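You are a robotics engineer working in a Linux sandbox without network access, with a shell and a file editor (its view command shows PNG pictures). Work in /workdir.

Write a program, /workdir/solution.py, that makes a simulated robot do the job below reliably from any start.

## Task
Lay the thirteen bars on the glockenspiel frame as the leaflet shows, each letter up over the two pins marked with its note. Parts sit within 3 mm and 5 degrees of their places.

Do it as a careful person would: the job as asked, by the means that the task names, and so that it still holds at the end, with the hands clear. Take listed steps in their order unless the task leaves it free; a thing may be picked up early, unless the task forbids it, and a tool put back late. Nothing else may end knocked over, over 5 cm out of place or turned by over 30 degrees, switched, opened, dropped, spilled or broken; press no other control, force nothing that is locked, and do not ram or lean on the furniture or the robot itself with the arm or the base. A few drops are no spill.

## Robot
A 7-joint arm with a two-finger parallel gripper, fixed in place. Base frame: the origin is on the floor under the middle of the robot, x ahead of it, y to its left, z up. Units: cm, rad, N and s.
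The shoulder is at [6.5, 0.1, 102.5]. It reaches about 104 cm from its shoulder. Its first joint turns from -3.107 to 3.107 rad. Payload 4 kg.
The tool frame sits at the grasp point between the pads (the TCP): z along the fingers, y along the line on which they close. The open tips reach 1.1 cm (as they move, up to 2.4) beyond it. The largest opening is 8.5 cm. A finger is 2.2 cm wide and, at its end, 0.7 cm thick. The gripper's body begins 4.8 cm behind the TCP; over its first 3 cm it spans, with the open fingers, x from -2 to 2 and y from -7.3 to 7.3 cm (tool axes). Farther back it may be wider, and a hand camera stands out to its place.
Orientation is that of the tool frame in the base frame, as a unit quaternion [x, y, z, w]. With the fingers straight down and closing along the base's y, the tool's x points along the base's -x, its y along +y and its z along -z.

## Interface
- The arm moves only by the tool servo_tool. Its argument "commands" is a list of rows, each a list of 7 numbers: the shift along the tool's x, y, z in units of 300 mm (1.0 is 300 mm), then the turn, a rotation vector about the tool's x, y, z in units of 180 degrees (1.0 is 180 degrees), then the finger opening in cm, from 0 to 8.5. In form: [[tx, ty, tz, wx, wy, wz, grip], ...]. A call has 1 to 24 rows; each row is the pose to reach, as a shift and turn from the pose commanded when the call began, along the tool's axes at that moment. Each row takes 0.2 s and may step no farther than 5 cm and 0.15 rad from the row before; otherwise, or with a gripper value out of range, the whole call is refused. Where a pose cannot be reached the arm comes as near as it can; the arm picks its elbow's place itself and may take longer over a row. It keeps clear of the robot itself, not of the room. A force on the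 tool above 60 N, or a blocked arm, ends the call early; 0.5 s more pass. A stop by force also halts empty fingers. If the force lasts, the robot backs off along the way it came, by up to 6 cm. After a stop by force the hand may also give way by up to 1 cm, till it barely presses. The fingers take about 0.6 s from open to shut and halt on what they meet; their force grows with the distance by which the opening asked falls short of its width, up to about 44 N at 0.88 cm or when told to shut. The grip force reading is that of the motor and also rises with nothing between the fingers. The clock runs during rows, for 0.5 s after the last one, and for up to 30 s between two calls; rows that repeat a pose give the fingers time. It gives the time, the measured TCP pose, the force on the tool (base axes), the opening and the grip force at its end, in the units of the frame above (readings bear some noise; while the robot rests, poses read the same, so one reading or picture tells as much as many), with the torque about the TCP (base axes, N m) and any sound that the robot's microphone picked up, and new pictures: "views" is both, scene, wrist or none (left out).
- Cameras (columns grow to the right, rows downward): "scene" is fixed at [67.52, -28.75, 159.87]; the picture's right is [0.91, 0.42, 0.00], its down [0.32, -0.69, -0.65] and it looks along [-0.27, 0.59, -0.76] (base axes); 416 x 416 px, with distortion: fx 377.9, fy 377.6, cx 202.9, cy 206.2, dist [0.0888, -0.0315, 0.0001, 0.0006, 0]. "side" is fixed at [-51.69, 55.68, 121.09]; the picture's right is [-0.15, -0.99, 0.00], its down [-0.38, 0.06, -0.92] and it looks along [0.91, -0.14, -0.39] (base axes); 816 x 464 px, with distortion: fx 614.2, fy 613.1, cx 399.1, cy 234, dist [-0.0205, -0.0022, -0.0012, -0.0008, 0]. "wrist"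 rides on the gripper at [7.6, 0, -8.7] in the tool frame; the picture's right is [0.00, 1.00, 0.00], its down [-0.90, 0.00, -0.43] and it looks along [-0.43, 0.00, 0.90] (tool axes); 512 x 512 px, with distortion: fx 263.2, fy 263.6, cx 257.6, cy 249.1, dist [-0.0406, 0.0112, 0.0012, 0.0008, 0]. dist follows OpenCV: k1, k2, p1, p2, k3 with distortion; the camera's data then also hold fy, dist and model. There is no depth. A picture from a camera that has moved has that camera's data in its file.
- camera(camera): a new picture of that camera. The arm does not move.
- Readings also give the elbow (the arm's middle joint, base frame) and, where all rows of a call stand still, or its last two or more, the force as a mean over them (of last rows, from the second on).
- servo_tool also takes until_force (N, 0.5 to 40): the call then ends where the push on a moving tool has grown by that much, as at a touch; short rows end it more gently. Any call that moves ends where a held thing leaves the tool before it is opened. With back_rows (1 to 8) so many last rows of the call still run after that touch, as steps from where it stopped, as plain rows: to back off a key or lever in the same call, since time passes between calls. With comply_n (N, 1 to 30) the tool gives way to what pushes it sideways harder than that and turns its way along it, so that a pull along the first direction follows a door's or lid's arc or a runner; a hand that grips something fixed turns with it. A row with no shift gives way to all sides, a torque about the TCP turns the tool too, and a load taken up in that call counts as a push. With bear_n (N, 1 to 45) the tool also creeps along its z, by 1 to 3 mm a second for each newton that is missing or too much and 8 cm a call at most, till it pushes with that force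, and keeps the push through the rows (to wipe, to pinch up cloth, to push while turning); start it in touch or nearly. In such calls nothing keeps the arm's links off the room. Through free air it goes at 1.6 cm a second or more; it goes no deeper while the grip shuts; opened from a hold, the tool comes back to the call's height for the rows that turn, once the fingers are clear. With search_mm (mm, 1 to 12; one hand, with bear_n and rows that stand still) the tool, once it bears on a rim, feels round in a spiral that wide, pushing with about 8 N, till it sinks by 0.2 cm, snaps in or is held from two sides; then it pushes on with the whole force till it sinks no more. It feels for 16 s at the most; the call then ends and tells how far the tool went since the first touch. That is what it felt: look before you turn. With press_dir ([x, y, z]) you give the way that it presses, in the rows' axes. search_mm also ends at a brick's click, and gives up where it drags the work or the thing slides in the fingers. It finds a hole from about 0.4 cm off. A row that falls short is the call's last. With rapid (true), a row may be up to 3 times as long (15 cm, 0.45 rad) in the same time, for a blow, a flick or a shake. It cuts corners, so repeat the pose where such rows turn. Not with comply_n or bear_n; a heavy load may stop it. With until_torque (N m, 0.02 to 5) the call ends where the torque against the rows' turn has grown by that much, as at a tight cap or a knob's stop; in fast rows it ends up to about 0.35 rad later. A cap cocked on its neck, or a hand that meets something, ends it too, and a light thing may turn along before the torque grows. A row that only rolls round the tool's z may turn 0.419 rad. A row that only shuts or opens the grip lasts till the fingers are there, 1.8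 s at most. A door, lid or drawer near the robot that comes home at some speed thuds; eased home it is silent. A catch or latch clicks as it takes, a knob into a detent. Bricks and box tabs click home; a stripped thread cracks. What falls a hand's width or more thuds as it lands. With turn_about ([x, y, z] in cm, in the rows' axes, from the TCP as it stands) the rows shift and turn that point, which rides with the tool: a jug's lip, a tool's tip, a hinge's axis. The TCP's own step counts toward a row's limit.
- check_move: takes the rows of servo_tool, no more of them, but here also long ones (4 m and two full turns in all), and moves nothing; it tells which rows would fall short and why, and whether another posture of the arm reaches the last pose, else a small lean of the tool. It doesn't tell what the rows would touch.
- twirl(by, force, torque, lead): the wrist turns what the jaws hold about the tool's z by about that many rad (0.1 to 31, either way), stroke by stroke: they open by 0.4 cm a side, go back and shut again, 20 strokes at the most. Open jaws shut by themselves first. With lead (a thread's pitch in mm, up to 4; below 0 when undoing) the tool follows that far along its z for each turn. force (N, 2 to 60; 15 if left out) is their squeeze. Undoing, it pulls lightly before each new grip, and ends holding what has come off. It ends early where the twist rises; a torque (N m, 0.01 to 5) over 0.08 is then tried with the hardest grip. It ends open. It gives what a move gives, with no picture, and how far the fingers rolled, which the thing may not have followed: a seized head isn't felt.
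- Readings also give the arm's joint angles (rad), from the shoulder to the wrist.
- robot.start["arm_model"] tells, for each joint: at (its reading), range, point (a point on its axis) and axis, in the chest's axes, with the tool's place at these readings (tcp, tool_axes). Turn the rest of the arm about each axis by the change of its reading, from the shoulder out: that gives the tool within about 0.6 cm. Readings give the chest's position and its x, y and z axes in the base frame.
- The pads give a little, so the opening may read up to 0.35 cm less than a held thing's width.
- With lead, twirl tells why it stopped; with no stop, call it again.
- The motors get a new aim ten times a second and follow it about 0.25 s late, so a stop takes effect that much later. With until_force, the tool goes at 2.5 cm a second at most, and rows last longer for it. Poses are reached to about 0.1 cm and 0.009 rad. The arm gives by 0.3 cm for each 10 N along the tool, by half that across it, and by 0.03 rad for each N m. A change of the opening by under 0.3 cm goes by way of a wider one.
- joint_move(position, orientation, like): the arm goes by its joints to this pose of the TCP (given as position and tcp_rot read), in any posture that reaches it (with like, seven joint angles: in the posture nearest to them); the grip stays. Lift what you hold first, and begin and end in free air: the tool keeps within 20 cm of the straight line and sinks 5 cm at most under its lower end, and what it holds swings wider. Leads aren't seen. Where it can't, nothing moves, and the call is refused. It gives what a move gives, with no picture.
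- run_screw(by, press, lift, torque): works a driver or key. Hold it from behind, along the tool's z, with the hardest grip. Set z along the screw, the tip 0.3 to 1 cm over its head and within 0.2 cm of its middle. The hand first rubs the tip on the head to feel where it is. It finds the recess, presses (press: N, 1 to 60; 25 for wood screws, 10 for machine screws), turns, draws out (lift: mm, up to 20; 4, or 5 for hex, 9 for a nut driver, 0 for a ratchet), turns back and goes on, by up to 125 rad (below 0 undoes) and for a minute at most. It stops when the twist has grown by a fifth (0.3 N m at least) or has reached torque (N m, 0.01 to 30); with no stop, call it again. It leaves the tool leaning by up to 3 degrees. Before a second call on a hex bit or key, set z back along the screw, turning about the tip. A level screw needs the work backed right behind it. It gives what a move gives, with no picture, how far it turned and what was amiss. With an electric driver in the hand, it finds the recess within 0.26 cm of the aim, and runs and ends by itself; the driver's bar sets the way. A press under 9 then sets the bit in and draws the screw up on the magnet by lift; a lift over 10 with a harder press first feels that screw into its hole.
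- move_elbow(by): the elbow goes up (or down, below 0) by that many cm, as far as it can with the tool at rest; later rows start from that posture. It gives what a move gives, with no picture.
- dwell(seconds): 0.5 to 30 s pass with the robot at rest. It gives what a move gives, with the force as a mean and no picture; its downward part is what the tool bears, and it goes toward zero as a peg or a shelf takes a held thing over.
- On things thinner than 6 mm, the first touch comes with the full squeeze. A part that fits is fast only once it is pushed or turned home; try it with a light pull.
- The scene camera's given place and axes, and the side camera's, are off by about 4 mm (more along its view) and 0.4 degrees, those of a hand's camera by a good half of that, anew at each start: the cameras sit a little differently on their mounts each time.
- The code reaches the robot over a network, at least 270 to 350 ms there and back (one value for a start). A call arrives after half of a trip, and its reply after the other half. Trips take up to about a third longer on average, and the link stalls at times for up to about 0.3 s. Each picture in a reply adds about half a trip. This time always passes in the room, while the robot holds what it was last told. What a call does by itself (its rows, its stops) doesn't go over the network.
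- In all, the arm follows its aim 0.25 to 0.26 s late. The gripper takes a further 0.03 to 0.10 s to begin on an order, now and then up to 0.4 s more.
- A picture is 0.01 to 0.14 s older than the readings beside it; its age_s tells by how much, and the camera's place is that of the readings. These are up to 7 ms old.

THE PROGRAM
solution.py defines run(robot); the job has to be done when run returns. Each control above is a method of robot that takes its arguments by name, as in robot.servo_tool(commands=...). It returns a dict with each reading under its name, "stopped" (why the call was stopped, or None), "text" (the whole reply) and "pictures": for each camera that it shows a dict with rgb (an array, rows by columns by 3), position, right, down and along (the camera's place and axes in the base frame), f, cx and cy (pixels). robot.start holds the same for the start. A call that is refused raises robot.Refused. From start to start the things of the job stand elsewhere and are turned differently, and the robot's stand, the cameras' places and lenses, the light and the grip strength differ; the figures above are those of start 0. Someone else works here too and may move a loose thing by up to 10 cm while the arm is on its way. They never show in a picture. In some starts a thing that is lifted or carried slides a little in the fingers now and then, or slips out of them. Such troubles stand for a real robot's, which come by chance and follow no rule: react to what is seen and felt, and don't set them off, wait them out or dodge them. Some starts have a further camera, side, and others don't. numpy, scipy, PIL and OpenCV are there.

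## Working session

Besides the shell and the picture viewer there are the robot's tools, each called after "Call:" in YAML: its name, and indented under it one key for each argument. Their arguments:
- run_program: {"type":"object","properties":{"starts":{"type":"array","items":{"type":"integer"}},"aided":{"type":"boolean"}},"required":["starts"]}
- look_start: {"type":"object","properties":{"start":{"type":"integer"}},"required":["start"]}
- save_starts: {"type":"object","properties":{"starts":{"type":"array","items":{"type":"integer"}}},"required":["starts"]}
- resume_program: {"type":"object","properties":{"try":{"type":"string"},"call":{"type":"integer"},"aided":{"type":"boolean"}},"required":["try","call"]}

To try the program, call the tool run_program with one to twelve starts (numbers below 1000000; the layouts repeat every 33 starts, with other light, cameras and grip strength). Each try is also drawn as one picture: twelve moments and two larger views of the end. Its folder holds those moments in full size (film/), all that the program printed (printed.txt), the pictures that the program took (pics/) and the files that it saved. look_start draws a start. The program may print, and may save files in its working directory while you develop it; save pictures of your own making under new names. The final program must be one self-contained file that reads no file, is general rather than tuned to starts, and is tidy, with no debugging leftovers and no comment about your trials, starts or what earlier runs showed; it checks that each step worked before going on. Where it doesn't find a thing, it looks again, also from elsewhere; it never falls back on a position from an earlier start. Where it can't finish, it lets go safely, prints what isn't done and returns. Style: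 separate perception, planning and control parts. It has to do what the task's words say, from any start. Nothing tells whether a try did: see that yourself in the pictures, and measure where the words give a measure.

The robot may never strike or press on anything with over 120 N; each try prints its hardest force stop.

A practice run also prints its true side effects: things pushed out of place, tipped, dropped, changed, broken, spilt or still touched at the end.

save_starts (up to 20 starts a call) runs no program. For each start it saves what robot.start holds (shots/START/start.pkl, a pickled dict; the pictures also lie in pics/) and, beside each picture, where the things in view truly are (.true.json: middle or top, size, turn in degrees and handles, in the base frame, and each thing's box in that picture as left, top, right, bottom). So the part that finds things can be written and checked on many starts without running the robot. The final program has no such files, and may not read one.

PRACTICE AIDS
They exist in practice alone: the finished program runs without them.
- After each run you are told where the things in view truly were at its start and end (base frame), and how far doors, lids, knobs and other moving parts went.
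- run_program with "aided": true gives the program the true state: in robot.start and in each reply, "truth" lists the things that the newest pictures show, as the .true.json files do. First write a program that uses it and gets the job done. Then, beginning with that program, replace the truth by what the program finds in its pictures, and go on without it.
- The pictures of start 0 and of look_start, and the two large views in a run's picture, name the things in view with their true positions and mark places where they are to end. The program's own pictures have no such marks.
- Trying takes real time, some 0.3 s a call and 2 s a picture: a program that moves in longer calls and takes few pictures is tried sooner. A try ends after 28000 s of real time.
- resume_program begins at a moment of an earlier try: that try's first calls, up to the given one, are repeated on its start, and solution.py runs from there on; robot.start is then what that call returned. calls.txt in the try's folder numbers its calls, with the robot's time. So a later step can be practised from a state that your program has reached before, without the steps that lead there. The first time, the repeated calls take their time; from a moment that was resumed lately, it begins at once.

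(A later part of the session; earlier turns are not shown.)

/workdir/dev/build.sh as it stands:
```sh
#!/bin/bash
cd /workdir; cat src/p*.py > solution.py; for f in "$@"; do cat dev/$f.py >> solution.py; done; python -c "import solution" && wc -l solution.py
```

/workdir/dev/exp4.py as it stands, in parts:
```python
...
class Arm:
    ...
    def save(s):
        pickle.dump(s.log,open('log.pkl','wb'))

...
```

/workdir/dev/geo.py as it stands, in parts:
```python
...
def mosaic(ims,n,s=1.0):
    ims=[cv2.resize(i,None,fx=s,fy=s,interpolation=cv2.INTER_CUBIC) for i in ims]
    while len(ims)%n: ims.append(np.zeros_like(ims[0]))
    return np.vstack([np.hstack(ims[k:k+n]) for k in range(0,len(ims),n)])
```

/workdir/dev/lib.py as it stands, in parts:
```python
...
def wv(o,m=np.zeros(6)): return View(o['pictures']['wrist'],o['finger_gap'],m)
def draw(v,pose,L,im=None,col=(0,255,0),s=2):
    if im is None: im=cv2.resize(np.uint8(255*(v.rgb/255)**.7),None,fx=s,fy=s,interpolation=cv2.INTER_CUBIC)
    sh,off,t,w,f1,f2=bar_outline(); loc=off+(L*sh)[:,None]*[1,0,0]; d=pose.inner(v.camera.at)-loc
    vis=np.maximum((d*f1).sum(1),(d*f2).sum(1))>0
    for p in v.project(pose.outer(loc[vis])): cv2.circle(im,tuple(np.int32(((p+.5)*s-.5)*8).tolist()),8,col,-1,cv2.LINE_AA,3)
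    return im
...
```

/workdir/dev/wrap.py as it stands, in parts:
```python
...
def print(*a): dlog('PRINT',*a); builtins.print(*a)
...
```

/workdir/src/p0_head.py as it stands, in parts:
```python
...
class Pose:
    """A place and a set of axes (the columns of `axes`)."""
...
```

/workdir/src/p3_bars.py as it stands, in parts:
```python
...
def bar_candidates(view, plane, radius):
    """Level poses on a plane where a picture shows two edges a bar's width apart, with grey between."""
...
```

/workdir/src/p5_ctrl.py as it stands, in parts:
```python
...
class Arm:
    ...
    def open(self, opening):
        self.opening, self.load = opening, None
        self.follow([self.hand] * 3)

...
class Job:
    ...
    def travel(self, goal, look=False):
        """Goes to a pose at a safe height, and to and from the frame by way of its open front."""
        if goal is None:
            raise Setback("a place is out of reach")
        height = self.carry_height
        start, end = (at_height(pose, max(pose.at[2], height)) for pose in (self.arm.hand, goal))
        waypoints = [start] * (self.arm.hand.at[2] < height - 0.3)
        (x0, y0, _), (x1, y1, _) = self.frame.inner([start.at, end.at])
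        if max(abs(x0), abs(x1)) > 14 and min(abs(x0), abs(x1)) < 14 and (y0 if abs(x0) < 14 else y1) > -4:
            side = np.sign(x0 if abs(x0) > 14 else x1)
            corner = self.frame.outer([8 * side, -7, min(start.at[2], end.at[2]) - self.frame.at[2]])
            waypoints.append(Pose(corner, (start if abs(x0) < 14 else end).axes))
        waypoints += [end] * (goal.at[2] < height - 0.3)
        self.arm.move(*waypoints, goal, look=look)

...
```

Call:
run_program:
  starts: [5]
  aided: true

```text
start 5: the program ran to its end; ended at 11 s after 1 calls; force stops 0; side effects: none; picture: runs/010_start5/film.png
truly, at the start (base frame, cm): natural note bar middle [9.5, 58.5, 77.9], turned -54.0 degrees; sharp note bar middle [14.7, 52.4, 77.9], turned -53.0 degrees; natural note bar middle [69.8, 2.9, 77.9], turned -34.0 degrees; sharp note bar middle [54.0, 13.1, 77.9], turned -32.0 degrees; natural note bar middle [4.8, 65.1, 77.9], turned -54.0 degrees; natural note bar middle [58.2, 10.9, 77.9], turned -35.0 degrees; sharp note bar middle [19.5, 45.9, 77.9], turned -51.0 degrees; natural note bar middle [12.2, 55.6, 77.9], turned -50.0 degrees; sharp note bar middle [65.9, 5.6, 77.9], turned -37.0 degrees; natural note bar middle [50.1, 15.7, 77.9], turned -35.0 degrees; sharp note bar middle [7.3, 61.9, 77.9], turned -51.0 degrees; natural note bar middle [62.1, 8.2, 77.9], turned -32.0 degrees; natural note bar middle [17.0, 49.0, 77.9], turned -54.0 degrees; drive pedal footswitch middle [60.7, 30.3, 80.6], slid to -0.0 (shut 0.0, open 0.2); glockenspiel frame middle [42.4, 42.4, 77.9], turned -45.0 degrees; drive gain knob middle [64.6, 36.6, 80.3], turned to 135.0 degrees (shut 0.0, open 270.0)
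truly, at the end (base frame, cm): natural note bar middle [9.5, 58.5, 77.9], turned -54.0 degrees; sharp note bar middle [14.7, 52.4, 77.9], turned -53.0 degrees; natural note bar middle [69.8, 2.9, 77.9], turned -34.0 degrees; sharp note bar middle [54.0, 13.1, 77.9], turned -32.0 degrees; natural note bar middle [4.8, 65.1, 77.9], turned -54.0 degrees; natural note bar middle [58.2, 10.9, 77.9], turned -35.0 degrees; sharp note bar middle [19.5, 45.9, 77.9], turned -51.0 degrees; natural note bar middle [12.2, 55.6, 77.9], turned -50.0 degrees; sharp note bar middle [65.9, 5.6, 77.9], turned -37.0 degrees; natural note bar middle [50.1, 15.7, 77.9], turned -35.0 degrees; sharp note bar middle [7.3, 61.9, 77.9], turned -51.0 degrees; natural note bar middle [62.1, 8.2, 77.9], turned -32.0 degrees; natural note bar middle [17.0, 49.0, 77.9], turned -54.0 degrees; glockenspiel frame middle [42.4, 42.4, 77.9], turned -45.0 degrees; drive pedal footswitch middle [60.7, 30.3, 80.6], slid to -0.0 (shut 0.0, open 0.2); drive gain knob middle [64.6, 36.6, 80.3], turned to 135.0 degrees (shut 0.0, open 270.0)
truly, parts that move: drive pedal footswitch slides from 0 (shut) to 2 (open) mm: -0 at the start, -0 to -0 on the way, -0 at the end; drive gain knob turns from 0 (shut) to 270 (open) degrees: 135 at the start, 135 to 135 on the way, 135 at the end
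CRASH
```

```bash
cd /workdir; cat runs/010_start5/log.txt; wc -l src/*
```

```text
#0 search_frame -> P[41.2 42.5 78.6] [-45.   0.   0.] 0.70 t=0
#0 search_frame -> P[42.2 42.5 78.6] [-45.   0.   0.] 0.74 t=0
#0 search_frame -> P[42.53 42.5  78.6 ] [-45.   0.   0.] 0.69 t=0
#1 search_frame -> P[42.53 42.5  78.6 ] [-45.   0.   0.] 0.77 t=11
#1 fit_frame -> P[42.44 42.58 78.6 ] [-44.8   0.    0. ] [] 321 t=11
Traceback (most recent call last):
  File "solution.py", line 1031, in run
    try: _run(_Proxy(robot))
         ~~~~^^^^^^^^^^^^^^^
  File "solution.py", line 974, in run
    Job(robot).work()
    ~~~~~~~~~~~~~~~^^
  File "solution.py", line 964, in work
    for rest in self.find_frame():
                ~~~~~~~~~~~~~~~^^
  File "solution.py", line 784, in find_frame
    if score > 0.45 and self.measure_frame():
                        ~~~~~~~~~~~~~~~~~~^^
  File "solution.py", line 802, in measure_frame
    views.append(self.look_from(hand))
                 ~~~~~~~~~~~~~~^^^^^^
  File "solution.py", line 769, in look_from
    self.travel(hand, look=True)
    ~~~~~~~~~~~^^^^^^^^^^^^^^^^^
  File "solution.py", line 759, in travel
    waypoints = [start] * (self.arm.hand.at[2] < height - 0.3)
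                ~~~~~~~~^~~~~~~~~~~~~~~~~~~~~~~~~~~~~~~~~~~~~~
TypeError: can't multiply sequence by non-int of type 'numpy.bool'

cpu 6.455730566000001
  119 src/p0_head.py
   93 src/p1_view.py
   93 src/p2_frame.py
  217 src/p3_bars.py
  112 src/p4_plan.py
  340 src/p5_ctrl.py
  974 total
```

```bash
cd /workdir; python - <<'E'
s=open('src/p5_ctrl.py').read()
s=s.replace("waypoints = [start] * (self.arm.hand.at[2] < height - 0.3)","waypoints = [start] if self.arm.hand.at[2] < height - 0.3 else []")
s=s.replace("        waypoints += [end] * (goal.at[2] < height - 0.3)\n","        if goal.at[2] < height - 0.3:\n            waypoints.append(end)\n")
open('src/p5_ctrl.py','w').write(s)
E
dev/build.sh wrap
```

```text
1036 solution.py
```

Call:
run_program:
  starts: [5]
  aided: true

```text
start 5: the program ran to its end; ended at 1143 s after 304 calls; force stops 0; side effects: none; picture: runs/011_start5/film.png
truly, at the start (base frame, cm): natural note bar middle [9.5, 58.5, 77.9], turned -54.0 degrees; sharp note bar middle [14.7, 52.4, 77.9], turned -53.0 degrees; natural note bar middle [69.8, 2.9, 77.9], turned -34.0 degrees; sharp note bar middle [54.0, 13.1, 77.9], turned -32.0 degrees; natural note bar middle [4.8, 65.1, 77.9], turned -54.0 degrees; natural note bar middle [58.2, 10.9, 77.9], turned -35.0 degrees; sharp note bar middle [19.5, 45.9, 77.9], turned -51.0 degrees; natural note bar middle [12.2, 55.6, 77.9], turned -50.0 degrees; sharp note bar middle [65.9, 5.6, 77.9], turned -37.0 degrees; natural note bar middle [50.1, 15.7, 77.9], turned -35.0 degrees; sharp note bar middle [7.3, 61.9, 77.9], turned -51.0 degrees; natural note bar middle [62.1, 8.2, 77.9], turned -32.0 degrees; natural note bar middle [17.0, 49.0, 77.9],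 turned -54.0 degrees; drive pedal footswitch middle [60.7, 30.3, 80.6], slid to -0.0 (shut 0.0, open 0.2); glockenspiel frame middle [42.4, 42.4, 77.9], turned -45.0 degrees; drive gain knob middle [64.6, 36.6, 80.3], turned to 135.0 degrees (shut 0.0, open 270.0)
truly, at the end (base frame, cm): natural note bar middle [31.1, 45.6, 78.8], turned -45.0 degrees; sharp note bar middle [40.1, 52.7, 78.8], turned -45.0 degrees; natural note bar middle [33.5, 43.7, 78.8], turned -45.0 degrees; sharp note bar middle [42.1, 50.3, 78.8], turned -45.0 degrees; natural note bar middle [4.8, 65.1, 77.9], turned -54.0 degrees; natural note bar middle [37.9, 39.9, 78.8], turned -45.0 degrees; sharp note bar middle [19.5, 45.9, 77.9], turned -51.0 degrees; natural note bar middle [12.3, 55.5, 77.9], turned -50.0 degrees; sharp note bar middle [47.6, 43.7, 78.8], turned -45.0 degrees; natural note bar middle [49.8, 15.2, 77.9], turned -35.0 degrees; sharp note bar middle [49.6, 41.5, 78.8], turned -45.0 degrees; natural note bar middle [61.8, 7.9, 77.9], turned -32.0 degrees; natural note bar middle [17.0, 49.0, 77.9], turned -54.0 degrees; bar rest middle [12.2, 55.6, 76.8], turned -52.0 degrees
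truly, parts that move: drive pedal footswitch slides from 0 (shut) to 2 (open) mm: -0 at the start, -0 to -0 on the way, -0 at the end; drive gain knob turns from 0 (shut) to 270 (open) degrees: 135 at the start, 135 to 135 on the way, 135 at the end; echo pedal footswitch slides from 0 (shut) to 2 (open) mm: -0 at the start, -0 to -0 on the way, -0 at the end; metronome switch turns from -12 (shut) to 12 (open) degrees: -12 at the start, -12 to -12 on the way, -12 at the end; tempo dial turns from 0 (shut) to 270 (open) degrees: 67.5 at the start, 67.5 to 67.5 on the way, 67.5 at the end
F#: the fingers met something beside the bar
F#: the fingers met something beside the bar
F#: the fingers did not close on a bar
F#: the fingers did not close on a bar
F#: the fingers find no room round the bar
F#: the fingers met something beside the bar
F#: the fingers did not close on a bar
F#: the bar is not where it was
E: the bar is not where it was
E: the fingers find no room round the bar
E: the fingers did not close on a bar
E: the bar is not where it was
E: the fingers did not close on a bar
E: the bar is not where it was
E: the fingers find no room round the bar
E: the fingers met something beside the bar
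G: the bar is not where it was
G: the fingers did not close on a bar
G: the fingers find no room round the bar
G: the hand did not arrive: out of reach
G: the hand did not arrive: out of reach
G: the hand did not arrive: out of reach
G: the hand did not arrive: out of reach
G: the hand did not arrive: out of reach
A: the bar is not where it was
A: the hand did not arrive: out of reach
A: the hand did not arrive: out of reach
A: the hand did not arrive: out of reach
A: the hand did not arrive: out of reach
A: the hand did not arrive: out of reach
A: the hand did not arrive: out of reach
A: the hand did not arrive: out of reach
B: the hand did not arrive: out of reach
B: the hand did not arrive: out of reach
B: the hand did not arrive: out of reach
B: the hand did not arrive: out of reach
B: the hand did not arrive: out of reach
B: the hand did not arrive: out of reach
B: the hand did not arrive: out of reach
B: the hand did not arrive: out of reach
C': the fingers find no room round the bar
C': the hand did not arrive: out of reach
C': the hand did not arrive: out of reach
C': the hand did not arrive: out of reach
C': the hand did not arrive: out of reach
CRASH
```

```bash
cd /workdir; head -75 runs/011_start5/log.txt | cut -c1-190; grep -n "FAILED\|STOP" runs/011_start5/log.txt | sed -n '20,40p' | cut -c1-160
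```

```text
#0 search_frame -> P[41.2 42.5 78.6] [-45.   0.   0.] 0.70 t=0
#0 search_frame -> P[42.2 42.5 78.6] [-45.   0.   0.] 0.74 t=0
#0 search_frame -> P[42.53 42.5  78.6 ] [-45.   0.   0.] 0.69 t=0
#1 search_frame -> P[42.53 42.5  78.6 ] [-45.   0.   0.] 0.76 t=10
#1 fit_frame -> P[42.43 42.58 78.6 ] [-44.8   0.    0. ] [] 316 t=10
#5 fit_frame -> P[42.46 42.45 78.51] [-45.2   0.    0. ] [ 0.18  0.04  0.02 -0.   -0.    0.  ] 1558 t=23
#8 find_bars -> 
        F [58.18 10.88 77.97] h55 up1.00 o0.77 l0.91 | err [-0.02 -0.02  0.07] -0 tilt 0
        D [69.8   2.8  77.82] h56 up1.00 o0.76 l0.93 | err [ 0.   -0.1  -0.08] 0 tilt 0
        B [62.06  8.2  77.95] h58 up1.00 o0.76 l0.92 | err [-0.04 -0.    0.05] -0 tilt 0
        A [50.07 15.71 77.91] h55 up0.99 o0.76 l0.88 | err [-0.03  0.01  0.01] -0 tilt 0
        G# [65.94  5.52 77.89] h52 up1.00 o0.59 l0.92 | err [ 0.04 -0.08 -0.01] -1 tilt 0
        D# [53.97 13.01 78.1 ] h58 up1.00 o0.54 l0.90 | err [-0.03 -0.09  0.2 ] -0 tilt 0
        F# [68.64  7.9  77.98] h-23 up-0.98 o0.49 l0.29 | err [ 49.14 -38.     0.08] -62 tilt 0
        G [55.61 13.69 77.71] h-35 up-1.00 o0.46 l0.19 | err [ 43.41 -41.91  -0.19] -75 tilt 0
        E [63.27 11.43 77.3 ] h-43 up-0.99 o0.44 l0.25 | err [ 58.47 -53.67  -0.6 ] -79 tilt 0 t=30
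#11 find_bars -> 
        C' [16.97 48.96 77.91] h36 up0.98 o0.81 l0.91 | err [-0.03 -0.04  0.01] -0 tilt 0
        C [ 9.51 58.57 77.86] h36 up0.99 o0.80 l0.91 | err [ 0.01  0.07 -0.04] -0 tilt 0
        C# [14.7  52.34 77.93] h38 up1.00 o0.64 l0.94 | err [-0.   -0.06  0.03] 1 tilt 0
        A# [ 7.27 61.88 77.99] h38 up0.99 o0.51 l0.94 | err [-0.03 -0.02  0.09] -1 tilt 0 t=58
#12 follow_bar C# -> C# [14.6  52.3  77.94] h37 up1.00 o0.57 l0.91 | err [-0.1  -0.1   0.04] 0 tilt 0 t=79
#12 approach C# -> G(P[14.59 52.31 76.94] [  37.1    0.3 -179.4] op3.2 sp1.00 True) t=79
#14 feel -> 0.04 t=83
#16 pick C# -> P[-0.   -0.01 -1.02] [   0.     1.2 -180. ] t=86
#17 fit_frame -> P[42.45 42.4  78.51] [-45.1   0.    0. ] [] 113 t=90
#17 follow_bar C# -> C# [40.29 52.66 81.1 ] h45 up1.00 o0.67 l0.91 | err [-0.11 -0.04 -0.1 ] -0 tilt 1 t=90
#19 feel -> 0.04 t=93
#20 place C# -> None t=95
#22 fit_frame -> P[42.46 42.38 78.51] [-45.1   0.    0. ] [] 216 t=98
#22 follow_bar C# -> C# [40.25 52.48 78.67] h44 up1.00 o0.57 l0.92 | err [-0.05 -0.02 -0.13] 0 tilt 0 t=98
#22 check_seat C# -> None t=98
#23 follow_bar D# -> D# [53.91 13.02 78.05] h58 up1.00 o0.57 l0.89 | err [-0.09 -0.08  0.15] -0 tilt 0 t=103
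#23 approach D# -> G(P[53.28 12.01 77.01] [ 57.7  -0.6 179.6] op3.2 sp1.00 True) t=103
   #25 lay/pick/feel STOP stopped in row 8: the force on the tool changed by as much a [53.24 12.06 80.04] [-0.5, 0.0, -0.2] 3.21
#25 feel -> 0.63 t=107
#27 pick D# -> P[ 1.12  0.02 -0.28] [ -0.3   0.8 180. ] t=110
#28 fit_frame -> P[42.47 42.4  78.51] [-45.1   0.    0. ] [] 147 t=114
#28 follow_bar D# -> D# [42.23 50.19 81.04] h45 up1.00 o0.62 l0.83 | err [ 0.03 -0.01  0.14] -0 tilt 2 t=114
#30 feel -> 0.10 t=118
#31 place D# -> None t=120
#33 fit_frame -> P[42.45 42.44 78.51] [-45.   0.   0.] [] 218 t=123
#33 follow_bar D# -> D# [42.14 50.22 78.71] h45 up1.00 o0.62 l0.90 | err [ 0.04 -0.08 -0.09] -0 tilt 0 t=123
#33 check_seat D# -> None t=123
#34 approach F# -> G(P[69.95  7.5  76.97] [ -24.5   -0.  -168.2] op3.2 sp1.00 False) t=128
   #36 lay/pick/feel STOP stopped in row 4: the force on the tool changed by as much a [69.79  7.01 80.9 ] [-0.4, 0.3, 0.5] 3.2
#36 feel -> 1.58 t=131
#36 pick FAILED the fingers met something beside the bar
PRINT F#: the fingers met something beside the bar
#41 find_bars -> 
        D [69.7   2.84 77.84] h56 up1.00 o0.78 l0.93 | err [-0.   -0.06 -0.06] 0 tilt 0
        B [61.98  8.28 77.83] h58 up0.99 o0.77 l0.94 | err [-0.12  0.08 -0.07] 0 tilt 0
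        F [58.11 10.94 77.88] h55 up0.99 o0.77 l0.92 | err [-0.09  0.04 -0.02] -0 tilt 0
        G# [65.91  5.58 78.  ] h53 up1.00 o0.60 l0.90 | err [ 0.01 -0.02  0.1 ] 0 tilt 0
        E [64.58 10.16 77.67] h-32 up-1.00 o0.49 l0.31 | err [ 59.78 -54.94  -0.23] -68 tilt 0
        G [64.15  4.95 77.66] h-34 up-0.97 o0.49 l0.14 | err [ 51.95 -50.65  -0.24] -74 tilt 0
        F# [65.81  3.65 77.23] h-35 up-0.96 o0.48 l0.23 | err [ 46.31 -42.25  -0.67] -74 tilt 0 t=141
#42 approach F# -> G(P[66.53  2.9  76.53] [-35.6   1.  165. ] op3.2 sp0.75 False) t=160
   #44 lay/pick/feel STOP stopped in row 3: the force on the tool changed by as much a [67.04  3.46 80.96] [0.0, -0.1, 1.7] 3.22
#44 feel -> 2.11 t=163
#44 pick FAILED the fingers met something beside the bar
PRINT F#: the fingers met something beside the bar
#49 find_bars -> 
        D [69.72  2.8  77.84] h56 up1.00 o0.77 l0.94 | err [ 0.02 -0.1  -0.06] 0 tilt 0
        B [62.    8.2  77.91] h58 up1.00 o0.77 l0.94 | err [-0.1  -0.    0.01] -0 tilt 0
        F [58.12 10.9  77.87] h54 up0.99 o0.77 l0.92 | err [-0.08 -0.   -0.03] -1 tilt 0
        G# [65.95  5.65 77.86] h53 up1.00 o0.68 l0.90 | err [-0.05 -0.05 -0.04] 0 tilt 0
        G [63.32  3.31 77.82] h-37 up-0.93 o0.50 l0.24 | err [ 51.12 -52.29  -0.08] -77 tilt 0
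        F# [59.26  6.09 78.03] h-26 up-0.96 o0.49 l0.10 | err [ 39.76 -39.81   0.13] -65 tilt 0 t=174
#50 approach F# -> G(P[58.08  6.35 77.06] [-26.    0.9 164.5] op3.2 sp1.00 False) t=192
   #52 lay/pick/feel STOP stopped in row 8: the force on the tool changed by as much a [58.37  6.9  79.61] [0.0, 0.3, 1.3] 3.2
#52 feel -> 0.23 t=197
#53 pick FAILED the fingers did not close on a bar
PRINT F#: the fingers did not close on a bar
#58 find_bars -> 
220:#164 approach FAILED the bar is not where it was
230:   #172 lay/pick/feel STOP stopped in row 7: the force on the tool changed by as much a [55.23 15.67 79.47] [0.7, -0.6, 0.0] 3.2
232:#173 pick FAILED the fingers did not close on a bar
241:#179 approach FAILED the bar is not where it was
251:#183 approach FAILED the fingers find no room round the bar
266:   #193 lay/pick/feel STOP stopped in row 7: the force on the tool changed by as much a [56.81 15.58 80.17] [0.7, -0.7, 0.4] 3.24
268:#193 pick FAILED the fingers met something beside the bar
272:   #198 lay/pick/feel STOP stopped in row 7: the force on the tool changed by as much a [59.82 13.01 80.25] [-0.1, 0.3, 0.6] 3.23
282:#207 approach FAILED the bar is not where it was
316:#234 pick FAILED the fingers did not close on a bar
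343:#245 approach FAILED the fingers find no room round the bar
350:#259 approach FAILED the bar is not where it was
359:#278 approach FAILED the hand did not arrive: out of reach
368:#294 approach FAILED the fingers find no room round the bar
```

```bash
cd /workdir; cat > dev/t9.py <<'E'
exec(open('/workdir/dev/lib.py').read())
L=pickle.load(open('runs/011_start5/log.pkl','rb'))
ims=[]
for k in (6,9):
    o=L[k]; V=[wv(x,o['mount']) for x in L[k:k+3]]; fr=Pose(*o['frame'])
    v=V[0]; d=v.camera.axes@np.array([0,-0.32,1]); c=v.camera.at+d*(78.1-v.camera.at[2])/d[2]
    C=bar_candidates(v,Pose(c,fr.axes),15); im=None
    for p in C: im=draw(v,p,9,im,s=1)
    ims+=[im]+[np.uint8(x.rgb) for x in V[1:]]
save('a.png',mosaic(ims,3))
for i in (276,277,278,279,280): print(L[i]['tag'],L[i]['position'],L[i]['joint angles'],L[i]['text'][:300])
E
python dev/t9.py
```

```text
search/inspect/look_from [4.23, 20.71, 90.43] [0.977, -0.159, -0.684, 2.525, -0.047, 0.562, -0.829] clock: 1101.7
position: [4.23, 20.71, 90.43]
tcp_rot: [0.917, 0.387, 0.062, -0.073]
force: [-0.1, -0.3, 0.1]
wrist_torque: [0.0, 0.02, -0.02]
finger_gap: 6.11
gripper_force: 0.0
joint angles: [0.977, -0.159, -0.684, 2.525, -0.047, 0.562, -0.829]
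elbow: [2.6, -6.22, 143.91]
out of reach, approached a
lay/let_go/open [4.23, 20.71, 90.43] [0.977, -0.159, -0.684, 2.525, -0.047, 0.562, -0.829] clock: 1103.5
position: [4.23, 20.71, 90.43]
tcp_rot: [0.917, 0.387, 0.062, -0.073]
force: [0.0, -0.9, -0.8]
mean force: [-0.22, 0.23, 0.07]
wrist_torque: [-0.04, -0.04, 0.02]
finger_gap: 6.49
gripper_force: 0.1
joint angles: [0.977, -0.159, -0.684, 2.525, -0.047, 0.562, -0.829]
elbow: [2.6, -6.22, 
lay/approach/look_from [7.06, 20.16, 90.35] [0.101, -0.438, -1.018, 2.532, -0.595, 0.747, 0.124] clock: 1106.3
position: [7.06, 20.16, 90.35]
tcp_rot: [0.916, 0.391, 0.062, -0.067]
force: [0.2, 0.5, 0.4]
wrist_torque: [-0.01, 0.01, -0.02]
finger_gap: 3.25
gripper_force: 0.1
joint angles: [0.101, -0.438, -1.018, 2.532, -0.595, 0.747, 0.124]
elbow: [-12.17, -2.56, 140.32]
out of reach, approached
lay/let_go/open [7.05, 20.14, 90.35] [0.105, -0.433, -1.016, 2.532, -0.593, 0.744, 0.129] clock: 1108.0
position: [7.05, 20.14, 90.35]
tcp_rot: [0.914, 0.395, 0.062, -0.067]
force: [0.7, 0.4, -0.2]
mean force: [-0.13, -0.07, -0.07]
wrist_torque: [0.0, 0.02, 0.03]
finger_gap: 3.63
gripper_force: 0.1
joint angles: [0.105, -0.433, -1.016, 2.532, -0.593, 0.744, 0.129]
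elbow: [-11.8, -2.71, 1
search/inspect/look_from [9.0, 19.7, 90.49] [-0.038, -0.461, -1.0, 2.531, -0.621, 0.792, 0.293] clock: 1109.0
position: [9.0, 19.7, 90.49]
tcp_rot: [0.915, 0.393, 0.061, -0.062]
force: [0.5, -0.3, 0.1]
wrist_torque: [0.0, 0.0, 0.0]
finger_gap: 3.63
gripper_force: 0.0
joint angles: [-0.038, -0.461, -1.0, 2.531, -0.621, 0.792, 0.293]
elbow: [-13.43, -0.3, 139.85]
out of reach, approached as far 
```

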